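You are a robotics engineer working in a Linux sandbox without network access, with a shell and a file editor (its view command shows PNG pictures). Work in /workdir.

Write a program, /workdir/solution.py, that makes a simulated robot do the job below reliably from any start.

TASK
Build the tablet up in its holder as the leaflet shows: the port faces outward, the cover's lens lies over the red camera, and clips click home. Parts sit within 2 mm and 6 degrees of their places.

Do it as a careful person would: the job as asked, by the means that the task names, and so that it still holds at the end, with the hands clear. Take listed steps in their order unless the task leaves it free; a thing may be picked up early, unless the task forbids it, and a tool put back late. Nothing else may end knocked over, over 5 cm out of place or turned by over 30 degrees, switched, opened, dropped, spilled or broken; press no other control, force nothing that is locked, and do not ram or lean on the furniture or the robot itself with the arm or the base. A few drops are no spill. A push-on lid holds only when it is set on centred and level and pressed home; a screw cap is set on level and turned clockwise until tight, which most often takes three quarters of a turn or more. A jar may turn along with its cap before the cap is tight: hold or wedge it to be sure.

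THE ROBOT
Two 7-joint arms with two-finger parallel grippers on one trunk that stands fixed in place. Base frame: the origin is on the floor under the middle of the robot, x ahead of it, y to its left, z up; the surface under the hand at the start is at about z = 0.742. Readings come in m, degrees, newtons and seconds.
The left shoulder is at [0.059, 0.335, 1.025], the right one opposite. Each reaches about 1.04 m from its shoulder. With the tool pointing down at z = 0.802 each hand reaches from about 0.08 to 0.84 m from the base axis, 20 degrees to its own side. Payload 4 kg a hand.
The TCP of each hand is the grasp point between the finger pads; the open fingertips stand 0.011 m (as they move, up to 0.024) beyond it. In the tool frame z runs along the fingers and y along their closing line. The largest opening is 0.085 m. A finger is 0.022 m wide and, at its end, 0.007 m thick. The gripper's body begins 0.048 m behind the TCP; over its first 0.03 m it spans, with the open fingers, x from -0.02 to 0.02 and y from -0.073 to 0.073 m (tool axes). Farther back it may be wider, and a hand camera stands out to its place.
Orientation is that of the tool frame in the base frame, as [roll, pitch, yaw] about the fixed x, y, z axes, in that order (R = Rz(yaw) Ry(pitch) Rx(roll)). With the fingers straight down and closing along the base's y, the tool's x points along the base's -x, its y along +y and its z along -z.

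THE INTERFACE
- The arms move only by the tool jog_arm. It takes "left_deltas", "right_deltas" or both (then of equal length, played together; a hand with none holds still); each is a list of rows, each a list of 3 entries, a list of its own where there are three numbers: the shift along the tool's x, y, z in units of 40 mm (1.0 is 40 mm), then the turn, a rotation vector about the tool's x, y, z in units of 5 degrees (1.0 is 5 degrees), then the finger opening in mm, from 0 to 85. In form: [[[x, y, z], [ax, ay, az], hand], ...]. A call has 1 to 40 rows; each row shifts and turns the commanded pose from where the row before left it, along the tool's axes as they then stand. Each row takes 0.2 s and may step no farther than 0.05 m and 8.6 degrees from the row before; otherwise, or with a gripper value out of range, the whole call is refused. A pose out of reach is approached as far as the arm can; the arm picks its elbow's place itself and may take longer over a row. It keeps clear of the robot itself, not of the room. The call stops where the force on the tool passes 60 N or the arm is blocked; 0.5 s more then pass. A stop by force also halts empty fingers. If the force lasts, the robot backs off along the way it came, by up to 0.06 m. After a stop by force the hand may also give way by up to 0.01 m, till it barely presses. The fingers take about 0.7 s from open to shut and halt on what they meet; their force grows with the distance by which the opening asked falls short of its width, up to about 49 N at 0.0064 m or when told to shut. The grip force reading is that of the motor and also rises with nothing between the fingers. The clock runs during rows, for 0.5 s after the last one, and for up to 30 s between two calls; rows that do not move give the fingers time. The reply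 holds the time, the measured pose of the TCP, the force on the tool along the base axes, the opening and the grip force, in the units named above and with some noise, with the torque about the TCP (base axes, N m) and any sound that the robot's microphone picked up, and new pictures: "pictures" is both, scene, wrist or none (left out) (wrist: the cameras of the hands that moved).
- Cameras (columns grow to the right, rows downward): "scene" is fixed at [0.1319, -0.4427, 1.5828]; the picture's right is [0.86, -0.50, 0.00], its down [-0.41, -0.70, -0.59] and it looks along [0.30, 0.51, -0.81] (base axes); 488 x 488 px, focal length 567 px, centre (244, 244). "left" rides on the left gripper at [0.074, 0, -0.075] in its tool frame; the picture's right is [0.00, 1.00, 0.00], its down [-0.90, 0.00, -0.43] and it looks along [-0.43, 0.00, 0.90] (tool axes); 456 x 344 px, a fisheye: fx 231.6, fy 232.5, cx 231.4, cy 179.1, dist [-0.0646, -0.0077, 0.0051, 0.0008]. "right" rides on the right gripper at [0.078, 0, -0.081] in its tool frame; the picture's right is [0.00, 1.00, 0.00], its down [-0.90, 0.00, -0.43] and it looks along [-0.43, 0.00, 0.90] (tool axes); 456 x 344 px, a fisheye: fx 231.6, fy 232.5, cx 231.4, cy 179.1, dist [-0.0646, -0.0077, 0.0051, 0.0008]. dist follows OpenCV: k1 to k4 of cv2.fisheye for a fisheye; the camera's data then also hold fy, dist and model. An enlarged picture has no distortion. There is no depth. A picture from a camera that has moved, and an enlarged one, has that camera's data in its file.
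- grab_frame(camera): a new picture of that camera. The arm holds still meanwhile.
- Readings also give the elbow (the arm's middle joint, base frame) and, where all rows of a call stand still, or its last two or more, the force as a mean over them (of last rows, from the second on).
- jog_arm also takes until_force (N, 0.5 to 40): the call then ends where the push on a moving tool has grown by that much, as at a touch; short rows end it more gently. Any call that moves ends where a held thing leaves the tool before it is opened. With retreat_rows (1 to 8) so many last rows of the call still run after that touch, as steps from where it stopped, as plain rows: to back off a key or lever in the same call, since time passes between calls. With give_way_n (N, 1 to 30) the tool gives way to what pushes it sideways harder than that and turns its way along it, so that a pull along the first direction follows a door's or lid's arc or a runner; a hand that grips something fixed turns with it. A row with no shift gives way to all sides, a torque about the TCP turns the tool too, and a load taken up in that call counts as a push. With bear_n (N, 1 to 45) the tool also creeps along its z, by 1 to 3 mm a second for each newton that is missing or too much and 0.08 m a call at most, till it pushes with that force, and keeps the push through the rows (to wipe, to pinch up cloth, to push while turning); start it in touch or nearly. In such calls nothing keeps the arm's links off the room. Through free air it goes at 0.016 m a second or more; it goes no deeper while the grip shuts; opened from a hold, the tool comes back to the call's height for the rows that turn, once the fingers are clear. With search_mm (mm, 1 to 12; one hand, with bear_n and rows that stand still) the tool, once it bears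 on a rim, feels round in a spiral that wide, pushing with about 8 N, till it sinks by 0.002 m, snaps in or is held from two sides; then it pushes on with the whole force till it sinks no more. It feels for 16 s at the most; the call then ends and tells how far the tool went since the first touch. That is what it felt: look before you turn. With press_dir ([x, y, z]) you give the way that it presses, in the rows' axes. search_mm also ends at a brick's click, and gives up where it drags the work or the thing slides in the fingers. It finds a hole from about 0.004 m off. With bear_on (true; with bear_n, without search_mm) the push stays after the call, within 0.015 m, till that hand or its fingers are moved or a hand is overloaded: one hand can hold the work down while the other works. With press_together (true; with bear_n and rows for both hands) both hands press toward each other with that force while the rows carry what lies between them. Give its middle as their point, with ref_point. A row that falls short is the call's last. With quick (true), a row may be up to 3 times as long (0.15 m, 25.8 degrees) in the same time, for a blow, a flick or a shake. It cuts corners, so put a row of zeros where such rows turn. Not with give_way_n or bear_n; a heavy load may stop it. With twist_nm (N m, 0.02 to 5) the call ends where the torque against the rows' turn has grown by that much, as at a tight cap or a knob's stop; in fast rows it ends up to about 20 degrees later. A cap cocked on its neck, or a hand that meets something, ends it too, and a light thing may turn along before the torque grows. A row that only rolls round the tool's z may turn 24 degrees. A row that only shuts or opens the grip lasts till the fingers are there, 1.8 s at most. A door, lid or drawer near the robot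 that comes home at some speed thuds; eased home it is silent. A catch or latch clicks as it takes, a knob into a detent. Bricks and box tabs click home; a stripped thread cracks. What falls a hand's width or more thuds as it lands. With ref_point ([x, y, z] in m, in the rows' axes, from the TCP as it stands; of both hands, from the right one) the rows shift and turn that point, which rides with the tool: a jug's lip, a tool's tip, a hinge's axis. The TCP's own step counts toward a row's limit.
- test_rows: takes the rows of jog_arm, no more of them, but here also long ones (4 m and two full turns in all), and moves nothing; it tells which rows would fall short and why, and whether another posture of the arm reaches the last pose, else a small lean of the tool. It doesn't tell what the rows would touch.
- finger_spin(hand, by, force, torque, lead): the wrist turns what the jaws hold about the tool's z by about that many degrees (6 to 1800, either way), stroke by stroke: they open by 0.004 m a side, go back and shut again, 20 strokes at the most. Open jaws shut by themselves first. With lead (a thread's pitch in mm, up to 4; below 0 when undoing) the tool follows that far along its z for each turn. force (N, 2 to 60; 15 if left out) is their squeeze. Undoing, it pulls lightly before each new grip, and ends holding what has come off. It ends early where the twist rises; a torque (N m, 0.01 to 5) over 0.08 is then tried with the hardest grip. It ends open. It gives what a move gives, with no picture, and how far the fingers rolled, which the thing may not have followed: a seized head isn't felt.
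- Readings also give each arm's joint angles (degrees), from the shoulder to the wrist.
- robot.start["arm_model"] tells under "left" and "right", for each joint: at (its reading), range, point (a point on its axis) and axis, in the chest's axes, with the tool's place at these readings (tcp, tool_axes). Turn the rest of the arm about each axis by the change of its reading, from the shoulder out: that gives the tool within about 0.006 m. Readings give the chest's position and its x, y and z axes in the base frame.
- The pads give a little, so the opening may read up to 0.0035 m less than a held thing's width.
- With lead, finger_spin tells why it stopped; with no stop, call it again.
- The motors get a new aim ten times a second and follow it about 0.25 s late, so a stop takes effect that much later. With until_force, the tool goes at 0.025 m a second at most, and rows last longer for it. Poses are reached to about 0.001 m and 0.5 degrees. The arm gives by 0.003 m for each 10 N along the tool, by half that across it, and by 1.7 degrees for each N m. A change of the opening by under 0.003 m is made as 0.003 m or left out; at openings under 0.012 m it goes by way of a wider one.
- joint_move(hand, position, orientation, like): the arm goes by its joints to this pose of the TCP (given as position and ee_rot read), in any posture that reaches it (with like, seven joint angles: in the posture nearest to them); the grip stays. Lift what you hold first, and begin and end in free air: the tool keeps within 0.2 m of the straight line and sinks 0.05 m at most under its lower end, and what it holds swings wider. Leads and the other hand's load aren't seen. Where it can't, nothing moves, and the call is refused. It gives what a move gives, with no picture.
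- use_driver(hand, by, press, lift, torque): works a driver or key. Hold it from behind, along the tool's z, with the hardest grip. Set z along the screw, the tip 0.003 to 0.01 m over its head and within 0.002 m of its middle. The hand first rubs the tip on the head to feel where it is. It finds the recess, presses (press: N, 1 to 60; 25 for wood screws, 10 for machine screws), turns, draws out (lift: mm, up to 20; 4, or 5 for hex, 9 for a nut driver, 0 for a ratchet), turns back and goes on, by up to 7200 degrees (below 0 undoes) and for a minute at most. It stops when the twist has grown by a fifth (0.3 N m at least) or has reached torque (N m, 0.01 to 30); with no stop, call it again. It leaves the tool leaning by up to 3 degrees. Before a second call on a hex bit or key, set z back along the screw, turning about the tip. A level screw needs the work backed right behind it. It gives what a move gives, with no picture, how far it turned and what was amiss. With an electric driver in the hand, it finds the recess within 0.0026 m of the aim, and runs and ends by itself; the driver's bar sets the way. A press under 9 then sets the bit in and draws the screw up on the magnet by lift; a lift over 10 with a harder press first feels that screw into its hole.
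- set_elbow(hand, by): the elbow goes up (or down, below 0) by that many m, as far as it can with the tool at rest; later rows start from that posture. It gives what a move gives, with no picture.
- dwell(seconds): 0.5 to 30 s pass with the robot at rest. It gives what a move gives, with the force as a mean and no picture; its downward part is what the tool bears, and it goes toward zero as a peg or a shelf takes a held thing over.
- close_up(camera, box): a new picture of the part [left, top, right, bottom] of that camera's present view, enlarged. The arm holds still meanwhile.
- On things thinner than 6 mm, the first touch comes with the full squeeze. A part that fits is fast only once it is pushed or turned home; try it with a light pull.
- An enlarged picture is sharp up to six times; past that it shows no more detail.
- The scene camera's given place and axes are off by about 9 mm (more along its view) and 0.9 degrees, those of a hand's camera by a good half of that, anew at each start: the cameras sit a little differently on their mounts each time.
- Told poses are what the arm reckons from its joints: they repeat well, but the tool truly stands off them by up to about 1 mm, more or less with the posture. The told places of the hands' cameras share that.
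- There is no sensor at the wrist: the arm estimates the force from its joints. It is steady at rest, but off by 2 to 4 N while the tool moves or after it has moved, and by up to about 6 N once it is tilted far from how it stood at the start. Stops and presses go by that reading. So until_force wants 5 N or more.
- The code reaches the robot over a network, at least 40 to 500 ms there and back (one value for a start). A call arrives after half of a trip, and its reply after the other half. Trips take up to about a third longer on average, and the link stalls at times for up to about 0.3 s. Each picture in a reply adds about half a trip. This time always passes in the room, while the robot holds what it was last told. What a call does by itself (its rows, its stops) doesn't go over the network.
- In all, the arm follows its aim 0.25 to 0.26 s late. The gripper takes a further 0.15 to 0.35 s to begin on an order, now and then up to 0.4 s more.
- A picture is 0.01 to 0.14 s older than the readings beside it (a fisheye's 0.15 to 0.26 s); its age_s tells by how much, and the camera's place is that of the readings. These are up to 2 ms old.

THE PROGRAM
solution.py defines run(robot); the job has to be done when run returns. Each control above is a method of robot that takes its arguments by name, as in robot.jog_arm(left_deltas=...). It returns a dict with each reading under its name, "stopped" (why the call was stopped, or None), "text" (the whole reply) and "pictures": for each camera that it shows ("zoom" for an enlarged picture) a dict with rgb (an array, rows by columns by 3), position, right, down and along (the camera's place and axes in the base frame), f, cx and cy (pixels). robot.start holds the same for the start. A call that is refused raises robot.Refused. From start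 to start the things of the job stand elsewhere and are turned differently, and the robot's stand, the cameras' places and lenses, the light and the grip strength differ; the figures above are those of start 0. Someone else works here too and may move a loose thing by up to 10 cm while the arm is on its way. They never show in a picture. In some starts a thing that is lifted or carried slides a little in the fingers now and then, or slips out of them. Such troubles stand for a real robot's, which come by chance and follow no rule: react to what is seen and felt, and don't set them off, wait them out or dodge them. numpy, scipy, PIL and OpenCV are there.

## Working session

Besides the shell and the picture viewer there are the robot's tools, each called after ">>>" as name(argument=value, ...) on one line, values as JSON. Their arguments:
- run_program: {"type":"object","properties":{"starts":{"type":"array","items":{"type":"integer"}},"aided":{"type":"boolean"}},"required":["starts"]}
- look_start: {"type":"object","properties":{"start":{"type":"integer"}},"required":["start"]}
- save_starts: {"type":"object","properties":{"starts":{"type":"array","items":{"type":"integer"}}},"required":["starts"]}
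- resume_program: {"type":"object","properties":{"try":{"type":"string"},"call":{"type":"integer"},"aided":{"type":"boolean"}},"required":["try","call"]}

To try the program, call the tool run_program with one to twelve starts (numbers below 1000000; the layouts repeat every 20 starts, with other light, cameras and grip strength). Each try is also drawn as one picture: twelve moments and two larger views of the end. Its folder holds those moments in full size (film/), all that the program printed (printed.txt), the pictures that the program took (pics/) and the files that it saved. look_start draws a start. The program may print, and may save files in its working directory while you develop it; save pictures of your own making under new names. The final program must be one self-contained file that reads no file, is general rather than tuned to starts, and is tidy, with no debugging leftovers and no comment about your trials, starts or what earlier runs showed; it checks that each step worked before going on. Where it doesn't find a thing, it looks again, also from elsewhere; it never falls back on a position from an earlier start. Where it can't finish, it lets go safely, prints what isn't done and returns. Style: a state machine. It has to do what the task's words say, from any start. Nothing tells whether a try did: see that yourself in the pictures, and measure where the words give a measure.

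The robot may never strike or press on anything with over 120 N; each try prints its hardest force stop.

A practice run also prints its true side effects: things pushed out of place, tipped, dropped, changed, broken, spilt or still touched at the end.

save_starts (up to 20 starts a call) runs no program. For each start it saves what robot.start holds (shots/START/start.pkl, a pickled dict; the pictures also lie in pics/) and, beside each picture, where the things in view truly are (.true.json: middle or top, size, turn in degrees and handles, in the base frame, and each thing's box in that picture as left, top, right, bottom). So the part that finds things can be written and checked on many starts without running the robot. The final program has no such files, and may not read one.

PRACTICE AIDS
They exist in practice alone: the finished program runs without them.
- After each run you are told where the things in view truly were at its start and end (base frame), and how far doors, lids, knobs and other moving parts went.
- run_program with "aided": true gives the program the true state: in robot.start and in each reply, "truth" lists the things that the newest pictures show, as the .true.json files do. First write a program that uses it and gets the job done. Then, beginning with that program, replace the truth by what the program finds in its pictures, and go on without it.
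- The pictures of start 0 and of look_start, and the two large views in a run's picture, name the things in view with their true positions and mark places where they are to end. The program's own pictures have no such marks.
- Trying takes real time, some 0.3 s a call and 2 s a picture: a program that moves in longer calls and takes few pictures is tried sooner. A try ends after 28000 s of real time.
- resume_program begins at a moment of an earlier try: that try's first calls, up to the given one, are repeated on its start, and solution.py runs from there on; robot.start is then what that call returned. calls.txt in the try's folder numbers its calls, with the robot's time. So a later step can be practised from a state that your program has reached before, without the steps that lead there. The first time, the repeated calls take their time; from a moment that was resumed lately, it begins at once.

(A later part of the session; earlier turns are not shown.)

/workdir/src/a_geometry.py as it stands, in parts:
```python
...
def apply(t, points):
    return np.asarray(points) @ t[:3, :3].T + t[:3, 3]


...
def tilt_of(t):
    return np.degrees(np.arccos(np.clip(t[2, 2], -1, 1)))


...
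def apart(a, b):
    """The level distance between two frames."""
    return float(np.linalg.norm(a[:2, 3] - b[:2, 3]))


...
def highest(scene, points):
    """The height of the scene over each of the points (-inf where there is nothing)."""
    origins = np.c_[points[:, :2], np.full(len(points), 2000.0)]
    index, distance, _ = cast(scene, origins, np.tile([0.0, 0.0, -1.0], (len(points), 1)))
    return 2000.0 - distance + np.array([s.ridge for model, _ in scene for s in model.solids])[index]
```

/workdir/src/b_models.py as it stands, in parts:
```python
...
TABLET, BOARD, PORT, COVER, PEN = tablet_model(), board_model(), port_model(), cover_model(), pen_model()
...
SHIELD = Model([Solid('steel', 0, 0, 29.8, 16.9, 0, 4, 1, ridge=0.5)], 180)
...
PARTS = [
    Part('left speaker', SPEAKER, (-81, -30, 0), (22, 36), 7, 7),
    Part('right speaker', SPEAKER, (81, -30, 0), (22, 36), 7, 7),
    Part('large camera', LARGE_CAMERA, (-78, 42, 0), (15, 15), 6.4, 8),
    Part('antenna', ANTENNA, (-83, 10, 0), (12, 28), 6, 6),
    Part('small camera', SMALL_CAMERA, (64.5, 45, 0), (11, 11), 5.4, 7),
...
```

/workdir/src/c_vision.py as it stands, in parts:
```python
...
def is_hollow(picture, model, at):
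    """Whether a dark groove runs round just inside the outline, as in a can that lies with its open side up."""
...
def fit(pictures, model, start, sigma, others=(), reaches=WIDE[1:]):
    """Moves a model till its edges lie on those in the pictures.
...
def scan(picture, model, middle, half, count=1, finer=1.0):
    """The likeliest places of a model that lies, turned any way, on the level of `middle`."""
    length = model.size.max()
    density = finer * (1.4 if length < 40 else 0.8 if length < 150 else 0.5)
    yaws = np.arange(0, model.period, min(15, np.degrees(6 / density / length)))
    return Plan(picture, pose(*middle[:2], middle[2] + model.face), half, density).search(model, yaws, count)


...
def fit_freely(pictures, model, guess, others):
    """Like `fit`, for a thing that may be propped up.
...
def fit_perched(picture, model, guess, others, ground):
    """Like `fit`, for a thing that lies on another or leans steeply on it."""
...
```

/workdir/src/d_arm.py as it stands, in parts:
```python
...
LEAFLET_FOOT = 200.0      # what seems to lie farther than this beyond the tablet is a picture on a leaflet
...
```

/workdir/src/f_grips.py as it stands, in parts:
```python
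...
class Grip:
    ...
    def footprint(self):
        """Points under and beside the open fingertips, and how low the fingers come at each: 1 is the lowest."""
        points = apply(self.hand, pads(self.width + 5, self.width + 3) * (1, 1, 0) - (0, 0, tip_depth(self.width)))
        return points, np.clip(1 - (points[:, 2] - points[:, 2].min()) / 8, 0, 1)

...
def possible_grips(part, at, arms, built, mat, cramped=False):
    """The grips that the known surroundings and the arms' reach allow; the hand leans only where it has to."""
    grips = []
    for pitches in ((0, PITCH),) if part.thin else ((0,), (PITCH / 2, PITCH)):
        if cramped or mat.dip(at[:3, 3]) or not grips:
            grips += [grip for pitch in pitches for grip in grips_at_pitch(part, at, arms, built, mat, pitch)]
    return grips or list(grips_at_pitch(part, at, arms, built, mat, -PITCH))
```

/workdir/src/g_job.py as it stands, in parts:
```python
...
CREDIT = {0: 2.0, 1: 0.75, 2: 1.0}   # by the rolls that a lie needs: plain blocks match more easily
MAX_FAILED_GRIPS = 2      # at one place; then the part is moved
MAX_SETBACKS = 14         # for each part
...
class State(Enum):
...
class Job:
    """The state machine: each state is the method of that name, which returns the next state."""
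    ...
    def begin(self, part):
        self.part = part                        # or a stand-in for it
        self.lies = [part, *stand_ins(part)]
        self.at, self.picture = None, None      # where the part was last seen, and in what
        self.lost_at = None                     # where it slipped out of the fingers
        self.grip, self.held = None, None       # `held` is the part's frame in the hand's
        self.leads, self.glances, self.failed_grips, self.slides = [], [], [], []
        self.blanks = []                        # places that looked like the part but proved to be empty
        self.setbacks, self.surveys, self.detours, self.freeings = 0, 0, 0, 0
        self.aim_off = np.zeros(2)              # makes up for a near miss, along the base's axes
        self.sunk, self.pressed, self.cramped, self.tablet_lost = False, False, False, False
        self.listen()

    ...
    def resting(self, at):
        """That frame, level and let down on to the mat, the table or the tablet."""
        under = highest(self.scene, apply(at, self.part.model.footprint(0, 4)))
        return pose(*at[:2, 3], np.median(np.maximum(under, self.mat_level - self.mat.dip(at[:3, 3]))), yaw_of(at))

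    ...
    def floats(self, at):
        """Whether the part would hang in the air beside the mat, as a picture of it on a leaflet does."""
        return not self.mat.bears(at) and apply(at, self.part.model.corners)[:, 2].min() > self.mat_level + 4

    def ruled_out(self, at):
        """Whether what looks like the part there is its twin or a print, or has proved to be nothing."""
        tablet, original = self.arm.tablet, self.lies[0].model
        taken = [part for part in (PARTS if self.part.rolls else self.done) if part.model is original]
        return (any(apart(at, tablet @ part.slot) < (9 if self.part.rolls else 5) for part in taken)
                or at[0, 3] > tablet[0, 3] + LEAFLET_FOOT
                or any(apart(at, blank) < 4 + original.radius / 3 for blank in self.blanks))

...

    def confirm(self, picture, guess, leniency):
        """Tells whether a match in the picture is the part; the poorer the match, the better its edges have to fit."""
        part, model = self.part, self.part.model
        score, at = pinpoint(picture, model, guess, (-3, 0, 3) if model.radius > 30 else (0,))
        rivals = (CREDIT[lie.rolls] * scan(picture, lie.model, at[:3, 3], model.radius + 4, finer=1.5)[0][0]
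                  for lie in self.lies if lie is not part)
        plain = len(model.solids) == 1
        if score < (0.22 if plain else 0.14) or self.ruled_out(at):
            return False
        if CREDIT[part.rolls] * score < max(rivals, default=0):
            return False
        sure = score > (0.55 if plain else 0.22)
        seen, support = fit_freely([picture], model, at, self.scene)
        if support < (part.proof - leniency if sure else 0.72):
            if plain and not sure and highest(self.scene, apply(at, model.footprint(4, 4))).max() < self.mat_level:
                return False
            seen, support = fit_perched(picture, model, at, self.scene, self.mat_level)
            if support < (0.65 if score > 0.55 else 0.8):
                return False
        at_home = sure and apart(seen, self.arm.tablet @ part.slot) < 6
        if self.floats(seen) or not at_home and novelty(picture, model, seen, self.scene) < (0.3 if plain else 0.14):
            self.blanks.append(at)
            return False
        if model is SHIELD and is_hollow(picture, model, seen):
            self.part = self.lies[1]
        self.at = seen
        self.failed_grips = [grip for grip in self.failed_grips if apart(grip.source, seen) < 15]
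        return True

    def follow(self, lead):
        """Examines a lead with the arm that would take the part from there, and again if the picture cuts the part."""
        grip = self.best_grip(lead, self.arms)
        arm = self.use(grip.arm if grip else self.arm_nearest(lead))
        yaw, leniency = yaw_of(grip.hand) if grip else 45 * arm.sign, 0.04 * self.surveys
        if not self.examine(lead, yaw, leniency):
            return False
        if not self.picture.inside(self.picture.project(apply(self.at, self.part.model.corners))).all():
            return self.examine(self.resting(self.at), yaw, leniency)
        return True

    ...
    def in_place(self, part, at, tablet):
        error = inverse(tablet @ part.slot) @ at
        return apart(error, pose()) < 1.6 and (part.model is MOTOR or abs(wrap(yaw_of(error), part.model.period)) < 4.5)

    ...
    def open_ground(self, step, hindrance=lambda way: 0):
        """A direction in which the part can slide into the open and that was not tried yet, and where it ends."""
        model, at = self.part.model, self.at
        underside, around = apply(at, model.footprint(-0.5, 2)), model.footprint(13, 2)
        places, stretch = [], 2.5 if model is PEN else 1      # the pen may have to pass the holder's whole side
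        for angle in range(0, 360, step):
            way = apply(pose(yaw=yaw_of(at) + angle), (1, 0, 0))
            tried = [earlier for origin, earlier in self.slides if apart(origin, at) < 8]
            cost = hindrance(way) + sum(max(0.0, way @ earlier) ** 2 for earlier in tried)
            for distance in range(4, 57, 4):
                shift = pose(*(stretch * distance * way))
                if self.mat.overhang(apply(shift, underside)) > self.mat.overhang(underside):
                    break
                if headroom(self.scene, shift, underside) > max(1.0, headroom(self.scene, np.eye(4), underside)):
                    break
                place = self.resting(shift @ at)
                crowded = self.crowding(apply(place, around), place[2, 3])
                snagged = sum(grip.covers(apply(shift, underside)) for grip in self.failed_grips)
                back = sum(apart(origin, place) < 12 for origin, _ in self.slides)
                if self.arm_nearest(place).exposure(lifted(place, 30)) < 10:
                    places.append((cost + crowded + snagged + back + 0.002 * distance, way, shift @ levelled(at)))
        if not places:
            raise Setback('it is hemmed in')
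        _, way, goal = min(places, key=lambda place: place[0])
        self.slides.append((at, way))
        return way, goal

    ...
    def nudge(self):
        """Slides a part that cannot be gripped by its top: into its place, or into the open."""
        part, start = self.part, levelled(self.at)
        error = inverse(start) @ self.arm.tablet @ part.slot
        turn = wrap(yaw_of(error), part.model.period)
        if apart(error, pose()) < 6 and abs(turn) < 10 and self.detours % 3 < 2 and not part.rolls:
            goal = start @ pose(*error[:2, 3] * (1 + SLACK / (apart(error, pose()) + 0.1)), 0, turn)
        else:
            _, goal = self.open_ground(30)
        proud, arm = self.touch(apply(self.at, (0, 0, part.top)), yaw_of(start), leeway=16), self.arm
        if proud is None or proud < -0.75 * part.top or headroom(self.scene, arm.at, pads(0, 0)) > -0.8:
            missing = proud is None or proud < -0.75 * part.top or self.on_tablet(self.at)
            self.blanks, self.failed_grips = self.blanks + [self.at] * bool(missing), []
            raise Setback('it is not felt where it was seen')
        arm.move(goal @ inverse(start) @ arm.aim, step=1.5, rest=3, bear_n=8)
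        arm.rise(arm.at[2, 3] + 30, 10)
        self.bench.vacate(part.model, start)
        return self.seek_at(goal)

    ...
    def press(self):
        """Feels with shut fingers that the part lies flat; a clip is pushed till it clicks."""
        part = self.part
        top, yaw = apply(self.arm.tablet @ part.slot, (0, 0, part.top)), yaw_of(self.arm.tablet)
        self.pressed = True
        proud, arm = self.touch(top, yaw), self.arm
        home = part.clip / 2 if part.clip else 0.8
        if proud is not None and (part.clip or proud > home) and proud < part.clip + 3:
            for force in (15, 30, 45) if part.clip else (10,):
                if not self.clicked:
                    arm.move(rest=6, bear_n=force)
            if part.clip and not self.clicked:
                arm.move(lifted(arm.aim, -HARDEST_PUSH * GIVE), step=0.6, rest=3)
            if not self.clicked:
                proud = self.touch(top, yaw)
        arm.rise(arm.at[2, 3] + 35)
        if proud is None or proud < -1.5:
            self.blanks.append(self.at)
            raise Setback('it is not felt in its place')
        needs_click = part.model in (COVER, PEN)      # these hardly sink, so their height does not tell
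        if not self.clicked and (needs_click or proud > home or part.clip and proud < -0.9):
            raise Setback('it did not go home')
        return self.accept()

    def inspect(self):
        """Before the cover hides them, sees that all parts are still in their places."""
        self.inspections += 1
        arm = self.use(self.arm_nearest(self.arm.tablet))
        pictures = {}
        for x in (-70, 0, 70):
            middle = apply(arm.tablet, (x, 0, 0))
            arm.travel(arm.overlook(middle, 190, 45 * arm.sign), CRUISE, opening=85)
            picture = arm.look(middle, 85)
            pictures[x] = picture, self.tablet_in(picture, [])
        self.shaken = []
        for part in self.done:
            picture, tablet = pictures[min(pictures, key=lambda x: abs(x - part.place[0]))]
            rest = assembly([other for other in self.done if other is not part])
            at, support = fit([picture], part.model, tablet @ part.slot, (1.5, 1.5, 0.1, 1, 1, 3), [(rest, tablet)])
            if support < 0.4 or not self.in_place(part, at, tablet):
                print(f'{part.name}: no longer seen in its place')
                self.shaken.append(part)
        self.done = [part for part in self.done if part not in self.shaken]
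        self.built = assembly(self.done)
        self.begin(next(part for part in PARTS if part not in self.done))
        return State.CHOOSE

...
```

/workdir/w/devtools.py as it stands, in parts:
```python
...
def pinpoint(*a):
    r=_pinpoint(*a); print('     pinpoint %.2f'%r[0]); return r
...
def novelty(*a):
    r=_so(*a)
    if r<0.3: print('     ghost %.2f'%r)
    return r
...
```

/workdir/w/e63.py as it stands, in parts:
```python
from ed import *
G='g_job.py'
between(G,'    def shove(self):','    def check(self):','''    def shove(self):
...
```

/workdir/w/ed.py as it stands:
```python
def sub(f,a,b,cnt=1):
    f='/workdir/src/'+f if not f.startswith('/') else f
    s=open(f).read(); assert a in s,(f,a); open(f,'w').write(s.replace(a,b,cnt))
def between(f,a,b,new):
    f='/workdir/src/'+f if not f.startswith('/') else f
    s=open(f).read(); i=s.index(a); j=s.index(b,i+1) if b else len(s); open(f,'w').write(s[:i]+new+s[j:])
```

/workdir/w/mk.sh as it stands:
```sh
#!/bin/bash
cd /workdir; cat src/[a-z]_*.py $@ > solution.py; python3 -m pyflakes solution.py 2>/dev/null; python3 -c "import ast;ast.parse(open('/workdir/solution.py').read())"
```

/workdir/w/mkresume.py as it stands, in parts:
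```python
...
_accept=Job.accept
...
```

View /workdir/w/a.png

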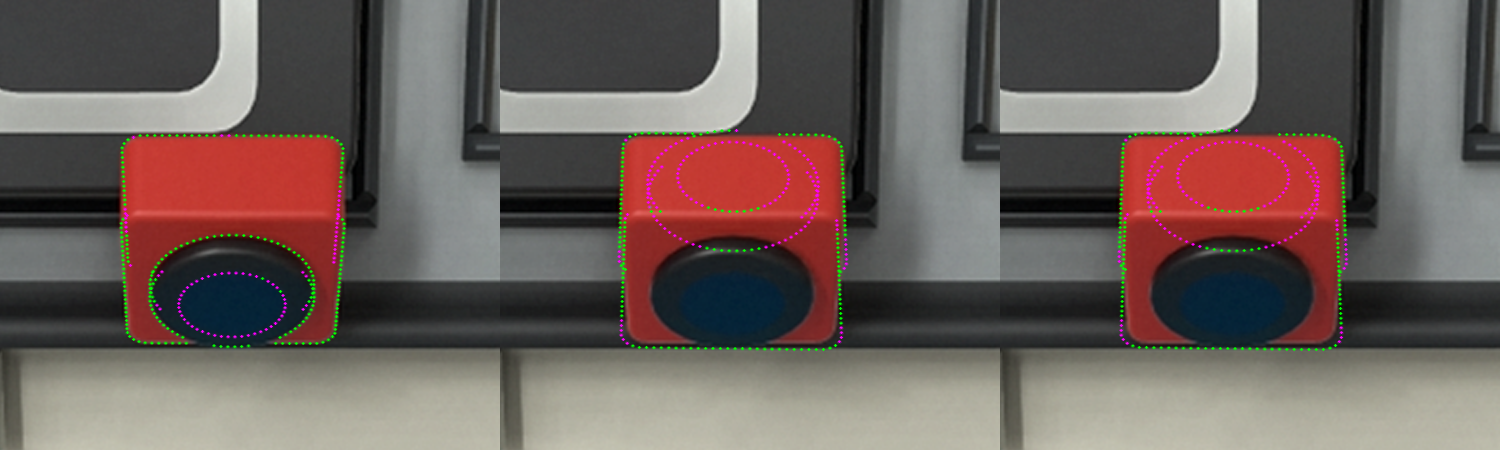

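```bash
cd /workdir; cp -r src w/src_bak063; grep -n -A14 "^FIND large camera \[call 115" runs/063_start512/dev.txt | cut -c1-160; cd w; cat > e1.py <<'E'
from ed import *
between('g_job.py','    def confirm(self','    def follow(self','''    def confirm(self, picture, guess, leniency):
        """Tells whether a match in the picture is the part; the poorer the match, the better its edges have to fit."""
        part, model = self.part, self.part.model
        large, plain = model.radius > 30, len(model.solids) == 1
        score, at = pinpoint(picture, model, guess, (-3, 0, 3) if large else (0,))
        if score < (0.22 if plain else 0.14 if large else 0.11) or self.ruled_out(at):
            return False
        beaten = any(CREDIT[lie.rolls] * scan(picture, lie.model, at[:3, 3], model.radius + 4, finer=1.5)[0][0]
                     > CREDIT[part.rolls] * score for lie in self.lies if lie is not part)
        sure = score > (0.55 if plain else 0.22) and not beaten
        beside = highest(self.scene, apply(at, model.footprint(4, 4))).max() < self.mat_level
        seen, support = fit_freely([picture], model, at, self.scene)
        if beaten or support < (part.proof - leniency if sure else 0.72):
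            if plain and beaten or beside and (beaten or plain and not sure):
                return False
            seen, support = fit_perched(picture, model, at, self.scene, self.mat_level)
            if support < (0.65 if sure and score > 0.55 else 0.8) or beaten and tilt_of(seen) < 20:
                return False
        at_home = sure and (large or score > 0.45) and apart(seen, self.arm.tablet @ part.slot) < 6
        if self.floats(seen) or not at_home and novelty(picture, model, seen, self.scene) < (0.3 if plain else 0.14):
            self.blanks.append((model, at))
            return False
        if model is SHIELD and is_hollow(picture, model, seen):
            self.part = self.lies[1]
        self.at = seen
        self.failed_grips = [grip for grip in self.failed_grips if apart(grip.source, seen) < 15]
        return True

''')
sub('g_job.py','''        return (any(apart(at, tablet @ part.slot) < (9 if self.part.rolls else 5) for part in taken)
                or at[0, 3] > tablet[0, 3] + LEAFLET_FOOT
                or any(apart(at, blank) < 4 + original.radius / 3 for blank in self.blanks))''',
'''        blanks = [blank for model, blank in self.blanks if model is self.part.model]
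        return (any(apart(at, tablet @ part.slot) < (9 if self.part.rolls and part in self.done else 5) for part in taken)
                or at[0, 3] > tablet[0, 3] + LEAFLET_FOOT
                or any(apart(at, blank) < 4 + original.radius / 3 for blank in blanks))''')
sub('g_job.py',"self.blanks + [self.at] * bool(missing), []","self.blanks + [(part.model, self.at)] * bool(missing), []")
sub('g_job.py',"self.blanks.append(self.at)","self.blanks.append((part.model, self.at))")
sub('g_job.py',"# places that looked like the part but proved to be empty","# models, and places that looked like them but proved to be empty")
sub('g_job.py','''            if support < 0.4 or not self.in_place(part, at, tablet):''','''            empty = part.model.radius < 30 and pinpoint(picture, part.model, at)[0] < EMPTY_POCKET
            if empty or support < 0.4 or not self.in_place(part, at, tablet):''')
sub('g_job.py','''MAX_FAILED_GRIPS = 2 ''','''EMPTY_POCKET = 0.33       # the print in an empty pocket matches its part up to this score
MAX_FAILED_GRIPS = 2 ''')
E
python3 e1.py; cd ..; sed -n '/FAULT 1 part in tablet/,$p' runs/063_start515/dev.txt | awk '/FAULT/{l=NR} {a[NR]=$0} END{for(i=l-3;i<=NR;i++) print a[i]}' | grep -v "pinpoint\|ghost" | cut -c1-190 | head -120
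```

```text
80:FIND large camera [call 115, 290 s, cpu 69]
81-     leads [(497.0, -58.0, 742.0, 60), (598.0, -7.0, 756.0, 0)]
82-     pinpoint 0.07
83-     pinpoint 0.14
84-     pinpoint 0.06
85-     pinpoint 0.11
86-RUMMAGE large camera [call 129, 330 s, cpu 78]
87-     leads [(598.0, -5.0, 757.0, 0), (498.0, -53.0, 742.0, 45)]
88-     pinpoint 0.26
89-     leads [(599.0, -1.0, 761.0, 90), (496.0, -54.0, 742.0, 135), (660.0, 158.0, 754.0, 90)]
90-     pinpoint 0.40
91-     #30 fit_freely LARGE_CAMERA/1 q=0.58 [599.58   0.16 761.01] yaw 88.5 tilt 0.0 d [-0.38  0.25 -0.01  0.01  0.02 -7.21]
92-     #31 fit LARGE_CAMERA/1 q=0.76 [593.77  -0.38 769.14] yaw 89.3 tilt 22.9 d [-0.68  6.05  2.12 22.81  2.63 -7.08]
93-     #32 fit LARGE_CAMERA/1 q=0.79 [593.25  -0.04 771.71] yaw 89.0 tilt 25.0 d [-0.51  6.52  0.69 24.92  1.71 -7.31]
94-     #33 fit LARGE_CAMERA/1 q=0.68 [598.42   3.38 778.47] yaw 87.2 tilt 11.7 d [ 1.75  0.97 -3.55  6.67 -9.66 -7.92]
     feel None tips 751.7 rel [-0.26 -0.05 -0.12] [1.3, 0.6, 1.3]
     fingers 28.0 -> 30.0, 18 N [1.5, 0.5, 1.3]
CARRY main board [call 347, 895 s, cpu 253]
FAULT 1 part in tablet [12.22 47.65 17.65] after 0 0 0
main board, carry: let fall by the harness
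RECOVER main board [call 349, 900 s, cpu 253]
FIND main board [call 350, 901 s, cpu 253]
     #136 fit_freely BOARD q=0.64 [ 711.55 -105.78  741.65] yaw -88.3 tilt 2.7 d [ 1.47  1.95 -9.08 -2.66 -0.33  0.62]
APPROACH main board [call 352, 904 s, cpu 262]
SHOVE main board [call 352, 904 s, cpu 262]
     feel 765.1 tips 741.2 rel [0.02 0.05 5.31] [-0.8, 1.3, 0.7]
FIND main board [call 359, 932 s, cpu 262]
     #137 fit_freely BOARD q=0.70 [ 712.02 -111.55  741.7 ] yaw -88.2 tilt 2.8 d [-0.2   0.37 -0.21  2.54  1.06  0.45]
     #138 fit_freely BOARD q=0.64 [ 711.86 -111.86  741.68] yaw -88.6 tilt 1.2 d [-0.39 -0.16 -0.23  1.22  0.03  0.03]
APPROACH main board [call 363, 947 s, cpu 280]
SHOVE main board [call 363, 947 s, cpu 280]
     feel 765.5 tips 741.6 rel [0.52 0.45 5.71] [-0.2, 0.0, 2.4]
FIND main board [call 371, 976 s, cpu 280]
     #139 fit_freely BOARD q=0.57 [ 712.38 -109.47  741.92] yaw -88.4 tilt 0.3 d [ 0.11  0.16  0.01 -0.25 -0.24  0.22]
APPROACH main board [call 374, 982 s, cpu 289]
NUDGE main board [call 374, 982 s, cpu 289]
     feel 769.9 tips 746.0 rel [ 0.4  -0.05  5.7 ] [0.0, 0.9, 3.5]
     bear 8 z 767.3 [-2.9, 1.3, 7.8]
FIND main board [call 380, 1006 s, cpu 290]
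     #140 fit_freely BOARD q=0.57 [ 712.21 -109.4   742.  ] yaw -89.0 tilt 0.6 d [-0.32  0.36  0.09  0.47  0.39 -0.35]
APPROACH main board [call 383, 1010 s, cpu 298]
SHOVE main board [call 383, 1010 s, cpu 298]
     feel 765.2 tips 741.3 rel [-0.34  0.56  5.41] [-1.5, -0.4, 3.6]
FIND main board [call 390, 1039 s, cpu 299]
     #141 fit_freely BOARD q=0.62 [ 712.94 -122.07  742.44] yaw -88.6 tilt 2.5 d [ 0.02  0.46  0.53  1.92 -1.65  0.06]
     #142 fit_freely BOARD q=0.55 [ 712.92 -122.21  741.92] yaw -88.7 tilt 0.7 d [ 0.15  0.66  0.    0.61 -0.3   0.01]
APPROACH main board [call 394, 1054 s, cpu 315]
SHOVE main board [call 394, 1054 s, cpu 315]
     feel 765.3 tips 741.4 rel [-0.43  0.58  5.51] [2.5, 0.7, 2.3]
FIND main board [call 402, 1084 s, cpu 316]
     #143 fit_freely BOARD q=0.65 [ 713.63 -128.72  742.93] yaw -88.8 tilt 1.0 d [-0.17  0.09  1.01  0.87 -0.58 -0.18]
     #144 fit_freely BOARD q=0.61 [ 713.94 -128.61  742.12] yaw -89.0 tilt 0.4 d [-0.11  0.32  0.21  0.25  0.34 -0.34]
APPROACH main board [call 407, 1100 s, cpu 332]
NUDGE main board [call 407, 1100 s, cpu 332]
     feel 769.4 tips 745.5 rel [-0.32  0.13  5.  ] [-1.0, -0.6, 4.1]
     bear 8 z 767.3 [-3.7, 0.4, 8.6]
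FIND main board [call 413, 1124 s, cpu 333]
     #145 fit_freely BOARD q=0.54 [ 713.5  -128.79  741.8 ] yaw -88.5 tilt 1.5 d [-0.37  0.23  1.88  1.39 -0.46  0.13]
APPROACH main board [call 416, 1128 s, cpu 341]
SHOVE main board [call 416, 1128 s, cpu 341]
     feel 765.0 tips 741.1 rel [ 0.27 -0.2   5.21] [-0.5, -0.1, 5.4]
FIND main board [call 423, 1156 s, cpu 341]
     #146 fit_freely BOARD q=0.67 [ 713.94 -108.71  742.03] yaw -89.1 tilt 3.7 d [ 0.09  0.53  0.11  3.68  0.7  -0.42]
APPROACH main board [call 425, 1161 s, cpu 350]
SHOVE main board [call 425, 1161 s, cpu 351]
     feel 765.1 tips 741.2 rel [-0.16 -0.14  5.31] [0.0, -2.2, 2.1]
FIND main board [call 432, 1188 s, cpu 351]
     #147 fit_freely BOARD q=0.67 [ 714.16 -107.35  741.76] yaw -89.1 tilt 3.8 d [-0.36  0.48 -0.15  3.79  0.63 -0.45]
APPROACH main board [call 434, 1192 s, cpu 359]
NUDGE main board [call 434, 1192 s, cpu 360]
     feel 769.4 tips 745.5 rel [0.33 0.3  5.37] [-1.4, 0.3, 2.6]
     bear 8 z 768.8 [-5.5, 0.8, 7.2]
FIND main board [call 440, 1215 s, cpu 360]
     #148 fit_freely BOARD q=0.64 [ 714.2  -107.98  743.69] yaw -89.7 tilt 4.0 d [ 0.83  0.54  1.77 -0.7   3.91 -0.31]
APPROACH main board [call 443, 1219 s, cpu 368]
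SHOVE main board [call 443, 1219 s, cpu 369]
     feel 765.1 tips 741.2 rel [0.28 0.05 5.31] [0.9, -0.6, 1.8]
FIND main board [call 450, 1248 s, cpu 369]
     #149 fit_freely BOARD q=0.77 [715.32 -68.6  741.93] yaw -90.2 tilt 1.6 d [-0.05  0.4   0.02  1.55  0.38 -0.08]
APPROACH main board [call 452, 1252 s, cpu 377]
SHOVE main board [call 452, 1252 s, cpu 378]
     feel 765.1 tips 741.2 rel [-0.29 -0.75  5.31] [-0.4, -0.4, 4.2]
FIND main board [call 460, 1279 s, cpu 378]
     #150 fit_freely BOARD q=0.76 [715.41 -66.59 741.12] yaw -90.2 tilt 3.8 d [-1.4  -0.1   2.21  3.78  0.66 -0.11]
     #151 fit_freely BOARD q=0.78 [715.39 -66.71 741.92] yaw -90.2 tilt 0.8 d [ 0.12 -0.02  0.    0.74  0.32 -0.11]
APPROACH main board [call 464, 1294 s, cpu 394]
NUDGE main board [call 464, 1294 s, cpu 395]
     feel 769.6 tips 745.7 rel [-0.54 -0.17  5.41] [0.9, -1.0, 1.9]
     bear 8 z 769.5 [0.2, 5.1, 7.0]
FIND main board [call 470, 1318 s, cpu 395]
     #152 fit_freely BOARD q=0.70 [717.03 -67.4  741.9 ] yaw -90.2 tilt 0.4 d [-0.    0.04 -0.02 -0.45 -0.04 -0.12]
APPROACH main board [call 473, 1322 s, cpu 404]
SHOVE main board [call 473, 1322 s, cpu 404]
main board, shove: no arm reaches it
RECOVER main board [call 473, 1322 s, cpu 404]
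FIND main board [call 473, 1322 s, cpu 404]
     #153 fit_freely BOARD q=0.82 [717.13 -67.25 742.72] yaw -90.3 tilt 1.0 d [-0.15  0.1   0.8   0.5   0.84 -0.14]
APPROACH main board [call 475, 1333 s, cpu 412]
SHOVE main board [call 475, 1333 s, cpu 413]
     feel 765.5 tips 741.6 rel [ 0.08 -0.43  5.71] [0.8, -0.3, 3.0]
FINISH main board [call 483, 1360 s, cpu 413]
Not done: main board, modem, card reader, shield can, left battery, right battery, left bridge, right bridge, cover, pen
```

```bash
cd /workdir/w; cat > e2.py <<'E'
from ed import *
sub('g_job.py',"places, stretch = [], 2.5 if model is PEN else 1      # the pen may have to pass the holder's whole side",
 "places, stretch = [], 2.5 if model in (PEN, BOARD) else 1      # these may have to pass the holder's whole side")
sub('g_job.py',"""        _, way, goal = min(places, key=lambda place: place[0])
""","""        _, way, goal = min(sorted(places, key=lambda place: place[0])[:30], key=lambda place: place[0] + (
            not possible_grips(self.part, self.resting(place[2]), self.arms, self.built, self.mat)))
""")
E
python3 e2.py; grep "grip .* hand" ../runs/063_start512/dev.txt | tail -1; grep "grip .* hand" ../runs/063_start515/dev.txt | tail -1;  python3 mkresume.py 063_start512 2 right 598 -7 770 0 1; cd ..; w/mk.sh w/devtools.py w/resume.py
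```

```text
     grip left hand [441.08  44.63 768.56] yaw -16 rel [ 0.    0.   26.22  0.    0.   90.  ] w 15.0 room 2.1 bite 2.8 True cost -1.06 expo 0
     grip right hand [ 540.86 -248.55  774.62] yaw -95 rel [ 1.91 -0.   25.76 -0.   25.   -0.  ] w 30.0 room 6.1 bite 1.3 True cost 1.10 expo 0
```

>>> resume_program(try="063_start512", call=114)

```text
start 512: the program crashed; ended at 340 s after 41 calls; force stops 0; side effects: none; picture: runs/064_start512/film.png
truly, at the start (base frame, m): tablet speaker middle [0.475, 0.096, 0.745], turned 128.0 degrees; tablet speaker middle [0.401, 0.219, 0.745], turned -122.0 degrees; antenna block middle [0.536, -0.03, 0.745], turned 2.0 degrees; vibration motor middle [0.481, -0.12, 0.745], turned 171.0 degrees; charging port board middle [0.607, -0.113, 0.745], turned 122.0 degrees; large camera middle [0.441, 0.045, 0.746], turned 74.0 degrees; small camera middle [0.573, 0.218, 0.745], turned 27.0 degrees; tablet main board middle [0.54, -0.125, 0.751], turned -90.0 degrees; tablet battery middle [0.683, -0.115, 0.745], turned 87.0 degrees; tablet battery middle [0.396, -0.155, 0.745], turned -164.0 degrees; battery bridge middle [0.492, -0.057, 0.744], turned -130.0 degrees; battery bridge middle [0.586, -0.154, 0.744], turned -103.0 degrees; shield can middle [0.433, -0.072, 0.744], turned -10.0 degrees; card reader middle [0.463, 0.171, 0.744], turned 52.0 degrees; modem module middle [0.365, 0.09, 0.744], turned -150.0 degrees; tablet back cover middle [0.612, 0.303, 0.753], turned 0.0 degrees
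truly, at the end (base frame, m): tablet speaker middle [0.59, 0.172, 0.757], turned 90.0 degrees; tablet speaker middle [0.59, 0.01, 0.757], turned 90.0 degrees; antenna block middle [0.536, -0.03, 0.745], turned 2.0 degrees; vibration motor middle [0.481, -0.12, 0.745], turned 171.0 degrees; charging port board middle [0.607, -0.113, 0.745], turned 122.0 degrees; large camera middle [0.599, -0.005, 0.763], turned 90.0 degrees; small camera middle [0.573, 0.218, 0.745], turned 27.0 degrees; tablet main board middle [0.54, -0.125, 0.751], turned -90.0 degrees; tablet battery middle [0.683, -0.115, 0.745], turned 87.0 degrees; tablet battery middle [0.396, -0.155, 0.745], turned -164.0 degrees; battery bridge middle [0.492, -0.057, 0.744], turned -130.0 degrees; battery bridge middle [0.586, -0.154, 0.744], turned -103.0 degrees; shield can middle [0.433, -0.072, 0.744], turned -10.0 degrees; card reader middle [0.463, 0.171, 0.744], turned 52.0 degrees; modem module middle [0.365, 0.09, 0.744], turned -150.0 degrees; tablet back cover middle [0.612, 0.303, 0.753], turned 0.0 degrees
Not done: large camera, antenna, small camera, port board, vibration motor, main board, modem, card reader, shield can, left battery, right battery, left bridge, right bridge, cover, pen
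Traceback (most recent call last):
  File "solution.py", line 2041, in run
    pickle.dump(dict(shots=SHOTS,pics=PICS,winds=WINDS,busy=np.uint8(j.bench.busy*255),mat=j.bench.colour,views=[(p.id,m,h) for p,m,h in j.views],cal={a.side:dict(mount=a.mount,gain=a.gain,tablet=a.tablet,camera=a.camera) for a in j.arms}),open('log.pkl','wb'))
                                                                     ^^^^^^^^^^^^
AttributeError: 'NoneType' object has no attribute 'busy'
```

```bash
cd /workdir; head -20 runs/064_start512/dev.txt | cut -c1-200; cd w; python3 mkresume.py 063_start512 2 left 598 -7 770 0 1; cd ..; w/mk.sh w/devtools.py w/resume.py
```

```text
SET_UP left speaker [call 2, 0 s, cpu 1]
   [3] right hand out of reach, approached as far as the arm can: row 13 (row 13: the arm would meet the other arm; short by 0.015 m and 1.0 degrees)
   [4] right hand out of reach, approached as far as the arm can: row 1 (row 1: the arm would meet the other arm; short by 0.032 m and 3.0 degrees)
left speaker, set_up: the right arm did not get there (out of reach)
SET_UP left speaker [call 4, 296 s, cpu 1]
   [5] right hand out of reach, approached as far as the arm can: row 2 (row 2: the arm would meet the other arm; short by 0.023 m and 7.0 degrees)
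   [6] right hand out of reach, approached as far as the arm can: row 1 (row 1: the arm would meet the other arm; short by 0.023 m and 7.0 degrees)
left speaker, set_up: the right arm did not get there (out of reach)
SET_UP left speaker [call 6, 298 s, cpu 1]
   [7] right hand out of reach, approached as far as the arm can: row 2 (row 2: the arm would meet the other arm; short by 0.016 m and 7.0 degrees)
   [8] right hand out of reach, approached as far as the arm can: row 1 (row 1: the arm would meet the other arm; short by 0.016 m and 7.0 degrees)
left speaker, set_up: the right arm did not get there (out of reach)
SET_UP left speaker [call 8, 300 s, cpu 1]
   [9] right hand out of reach, approached as far as the arm can: row 2 (row 2: the arm would meet the other arm; short by 0.025 m and 7.0 degrees)
   [10] right hand out of reach, approached as far as the arm can: row 1 (row 1: the arm would meet the other arm; short by 0.027 m and 8.0 degrees)
left speaker, set_up: the right arm did not get there (out of reach)
SET_UP left speaker [call 10, 302 s, cpu 1]
   [11] right hand out of reach, approached as far as the arm can: row 4 (row 4: the arm would meet the other arm; short by 0.009 m and 5.0 degrees)
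   [12] right hand out of reach, approached as far as the arm can: row 1 (row 1: the arm would meet the other arm; short by 0.013 m and 7.0 degrees)
left speaker, set_up: the right arm did not get there (out of reach)
```

>>> resume_program(try="063_start512", call=114)

```text
start 512: the program ran to its end; ended at 410 s after 60 calls; force stops 0; side effects: none; picture: runs/065_start512/film.png
truly, at the start (base frame, m): tablet speaker middle [0.475, 0.096, 0.745], turned 128.0 degrees; tablet speaker middle [0.401, 0.219, 0.745], turned -122.0 degrees; antenna block middle [0.536, -0.03, 0.745], turned 2.0 degrees; vibration motor middle [0.481, -0.12, 0.745], turned 171.0 degrees; charging port board middle [0.607, -0.113, 0.745], turned 122.0 degrees; large camera middle [0.441, 0.045, 0.746], turned 74.0 degrees; small camera middle [0.573, 0.218, 0.745], turned 27.0 degrees; tablet main board middle [0.54, -0.125, 0.751], turned -90.0 degrees; tablet battery middle [0.683, -0.115, 0.745], turned 87.0 degrees; tablet battery middle [0.396, -0.155, 0.745], turned -164.0 degrees; battery bridge middle [0.492, -0.057, 0.744], turned -130.0 degrees; battery bridge middle [0.586, -0.154, 0.744], turned -103.0 degrees; shield can middle [0.433, -0.072, 0.744], turned -10.0 degrees; card reader middle [0.463, 0.171, 0.744], turned 52.0 degrees; modem module middle [0.365, 0.09, 0.744], turned -150.0 degrees; tablet back cover middle [0.612, 0.303, 0.753], turned 0.0 degrees
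truly, at the end (base frame, m): tablet speaker middle [0.59, 0.172, 0.757], turned 90.0 degrees; tablet speaker middle [0.59, 0.01, 0.757], turned 90.0 degrees; antenna block middle [0.536, -0.03, 0.745], turned 2.0 degrees; vibration motor middle [0.481, -0.12, 0.745], turned 171.0 degrees; charging port board middle [0.607, -0.113, 0.745], turned 122.0 degrees; large camera middle [0.662, 0.168, 0.758], turned 90.0 degrees; small camera middle [0.573, 0.218, 0.745], turned 27.0 degrees; tablet main board middle [0.54, -0.125, 0.751], turned -90.0 degrees; tablet battery middle [0.683, -0.115, 0.745], turned 87.0 degrees; tablet battery middle [0.396, -0.155, 0.745], turned -164.0 degrees; battery bridge middle [0.492, -0.057, 0.744], turned -130.0 degrees; battery bridge middle [0.586, -0.154, 0.744], turned -103.0 degrees; shield can middle [0.433, -0.072, 0.744], turned -10.0 degrees; card reader middle [0.463, 0.171, 0.744], turned 52.0 degrees; modem module middle [0.365, 0.09, 0.744], turned -150.0 degrees; tablet back cover middle [0.612, 0.303, 0.753], turned 0.0 degrees
Not done: antenna, small camera, port board, vibration motor, main board, modem, card reader, shield can, left battery, right battery, left bridge, right bridge, cover, pen
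```

```bash
cd /workdir; grep -v "pinpoint\|ghost\| fit " runs/065_start512/dev.txt | cut -c1-170 | head -50; sed -n 680,690p runs/063_start519/dev.txt | cut -c1-150; grep "grip .* hand" runs/063_start519/dev.txt | tail -5|cut -c1-60; cd w; python3 mkresume.py 063_start519 15 right; cat >> resume.py <<'E'
_su2=Job.set_up
def set_up(self):
    _su2(self); self.begin(PARTS[14]); return State.CHOOSE
Job.set_up=set_up
def accept(self):
    r=_accept(self); return State.FINISH if self.part.model is COVER else r
Job.accept=accept
E
cd ..; w/mk.sh w/devtools.py w/resume.py; sed -n 655,661p runs/063_start519/calls.txt | cut -c1-120
```

```text
SET_UP left speaker [call 2, 0 s, cpu 0]
left [619.91  90.4  753.86] -90.04403824794089 [-0.67  4.03  4.87 -0.46  0.29 -0.06] [0.96 0.92 0.92]
right [620.09  90.39 754.12] -89.96783487175287 [ 1.06 -2.96 -4.37  0.03  0.32  0.22] [1.07 1.03 1.03]
FIND large camera [call 22, 326 s, cpu 2]
     #0 fit_freely LARGE_CAMERA q=0.36 [599.53  -4.83 756.53] yaw 0.1 tilt 0.2 d [-0.15 -0.35  0.02  0.19  0.03  0.07]
APPROACH large camera [call 25, 336 s, cpu 6]
     #20 fit_freely LARGE_CAMERA q=0.86 [599.6   -2.12 760.6 ] yaw 0.5 tilt 49.7 d [ 0.14 -0.05 -0.   -0.01 -0.07  0.25]
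PICK large camera [call 27, 342 s, cpu 7]
     grip left hand [600.    -5.38 785.39] yaw 91 rel [ -0.    16.79  18.53 -38.79  38.79  83.81] w 15.0 room 0.4 bite 3.9 False cost 2.50 expo 0
     feel 784.5 tips 760.6 rel [ 0.5  -0.12  5.67] [-0.9, 1.9, 5.1]
     fingers 10.0 -> 15.1, 28 N [-1.0, 1.2, 1.0]
SET_ASIDE large camera [call 33, 353 s, cpu 7]
     feel 772.8 tips 748.7 rel [0.1  0.08 7.78] [0.0, 1.7, 2.7]
     fingers 18.5 -> 18.7, 0 N [0.6, 1.4, 0.1]
FIND large camera [call 38, 365 s, cpu 9]
     #21 fit_freely LARGE_CAMERA q=0.90 [474.72  78.19 742.08] yaw 1.7 tilt 0.1 d [-0.16  0.02  0.02 -0.02 -0.06 -0.78]
APPROACH large camera [call 40, 371 s, cpu 11]
     #22 fit_freely LARGE_CAMERA q=0.76 [474.65  77.99 742.09] yaw 1.7 tilt 0.1 d [-0.08 -0.2   0.01  0.02 -0.08  0.01]
     #23 fit_freely LARGE_CAMERA q=0.78 [474.72  78.1  741.99] yaw 1.7 tilt 0.2 d [ 0.01 -0.09 -0.09 -0.08 -0.1  -0.01]
PICK large camera [call 42, 377 s, cpu 15]
     grip left hand [474.72  78.1  768.21] yaw 2 rel [ 0.    0.   26.22  0.    0.   90.  ] w 15.0 room 2.1 bite 2.8 True cost -1.04 expo 0
     feel 766.1 tips 742.1 rel [0.58 0.1  6.15] [-0.7, -0.9, 3.4]
     fingers 10.0 -> 14.9, 28 N [0.6, -0.1, 0.3]
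CARRY large camera [call 48, 390 s, cpu 15]
SEAT large camera [call 49, 393 s, cpu 15]
     feel 780.6 tips 756.5 rel [0.52 0.06 6.37] [0.0, -0.4, 4.5]
     fingers 18.5 -> 18.7, 0 N [0.5, -0.6, 2.4]
CHECK large camera [call 56, 403 s, cpu 15]
     #26 fit_freely LARGE_CAMERA q=0.89 [662.02 168.46 753.89] yaw -0.0 tilt 0.0 d [ 0.05 -0.15  0.03 -0.    0.   -0.  ]
     offset large camera [ 0.04  0.28  0.12  0.02  0.01 90.04]
FINISH large camera [call 58, 405 s, cpu 15]
Not done: antenna, small camera, port board, vibration motor, main board, modem, card reader, shield can, left battery, right battery, left bridge, right bridge, cover, p
     #237 fit built q=0.72 [570.04  40.91 754.36] yaw -89.9 tilt 0.0 d [ 0.55 -0.39  0.    0.01  0.   -0.03]
   [655] heard: snap snap
     feel 781.1 tips 757.0 rel [0.09 0.21 6.31] [1.8, 0.7, 0.2]
     fingers 17.5 -> 17.9, 0 N [0.5, 0.6, -0.5]
CHECK right bridge [call 658, 1566 s, cpu 384]
     pinpoint 0.73
     #238 fit_freely BRIDGE q=0.95 [591.31   7.94 756.76] yaw 90.0 tilt 0.1 d [-0.1  -0.04  0.   -0.14 -0.02  1.31]
     #239 fit built q=0.65 [570.92  40.79 754.35] yaw -89.7 tilt 0.0 d [ 0.67  0.49 -0.02 -0.    0.    0.16]
     offset right bridge [ -0.05  -1.27   0.02   0.02  -0.22 179.68]
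CHOOSE right bridge [call 660, 1568 s, cpu 385]
INSPECT right bridge [call 660, 1568 s, cpu 385]
     grip right hand [ 415.86 -255.14  767.12] yaw 89 rel [ 
     grip left hand [541.08 125.38 782.73] yaw 7 rel [ 0.   
     grip left hand [534.99 257.53 775.8 ] yaw 4 rel [ 0.   
     grip left hand [486.82 -62.59 786.53] yaw 88 rel [ -0.4
     grip left hand [425.57  75.32 766.65] yaw -8 rel [  0. 
655 1561.9 s jog_arm
656 1562.9 s jog_arm
657 1564.5 s jog_arm
658 1566.0 s jog_arm
659 1568.2 s jog_arm
660 1568.3 s close_up
661 1570.3 s jog_arm
```

>>> resume_program(try="063_start519", call=660)

```text
start 519: the program ran to its end; ended at 1948 s after 145 calls; force stops 1, the hardest at 65 N; side effects: none; picture: runs/066_start519/film.png
truly, at the start (base frame, m): tablet speaker middle [0.464, 0.11, 0.745], turned 123.0 degrees; tablet speaker middle [0.353, 0.123, 0.745], turned 67.0 degrees; antenna block middle [0.36, -0.118, 0.745], turned -138.0 degrees; vibration motor middle [0.375, -0.069, 0.745], turned 2.0 degrees; charging port board middle [0.603, -0.194, 0.745], turned -67.0 degrees; large camera middle [0.369, -0.198, 0.746], turned -22.0 degrees; small camera middle [0.401, -0.149, 0.745], turned -56.0 degrees; tablet main board middle [0.49, -0.175, 0.751], turned -90.0 degrees; tablet battery middle [0.477, -0.239, 0.745], turned -95.0 degrees; tablet battery middle [0.619, -0.117, 0.745], turned -5.0 degrees; battery bridge middle [0.557, -0.113, 0.744], turned 136.0 degrees; battery bridge middle [0.415, -0.258, 0.744], turned -1.0 degrees; shield can middle [0.364, -0.012, 0.744], turned 6.0 degrees; card reader middle [0.448, -0.112, 0.744], turned -29.0 degrees; modem module middle [0.603, -0.232, 0.744], turned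 24.0 degrees; tablet back cover middle [0.535, 0.257, 0.753], turned 4.0 degrees
truly, at the end (base frame, m): tablet speaker middle [0.54, 0.121, 0.757], turned 90.0 degrees; tablet speaker middle [0.541, -0.041, 0.757], turned 90.0 degrees; antenna block middle [0.58, 0.123, 0.757], turned 90.0 degrees; vibration motor middle [0.575, -0.041, 0.757], turned 97.0 degrees; charging port board middle [0.603, -0.045, 0.757], turned -90.0 degrees; large camera middle [0.612, 0.118, 0.758], turned 0.0 degrees; small camera middle [0.615, -0.025, 0.757], turned -89.0 degrees; tablet main board middle [0.61, 0.04, 0.756], turned -90.0 degrees; tablet battery middle [0.553, 0.007, 0.757], turned -90.0 degrees; tablet battery middle [0.553, 0.073, 0.757], turned -90.0 degrees; battery bridge middle [0.592, 0.073, 0.759], turned -90.0 degrees; battery bridge middle [0.592, 0.007, 0.759], turned -90.0 degrees; shield can middle [0.613, 0.04, 0.759], turned 90.0 degrees; card reader middle [0.616, 0.071, 0.759], turned -90.0 degrees; modem module middle [0.616, 0.009, 0.759], turned 90.0 degrees; tablet back cover middle [0.571, 0.04, 0.768], turned -90.0 degrees
Not done: pen
```

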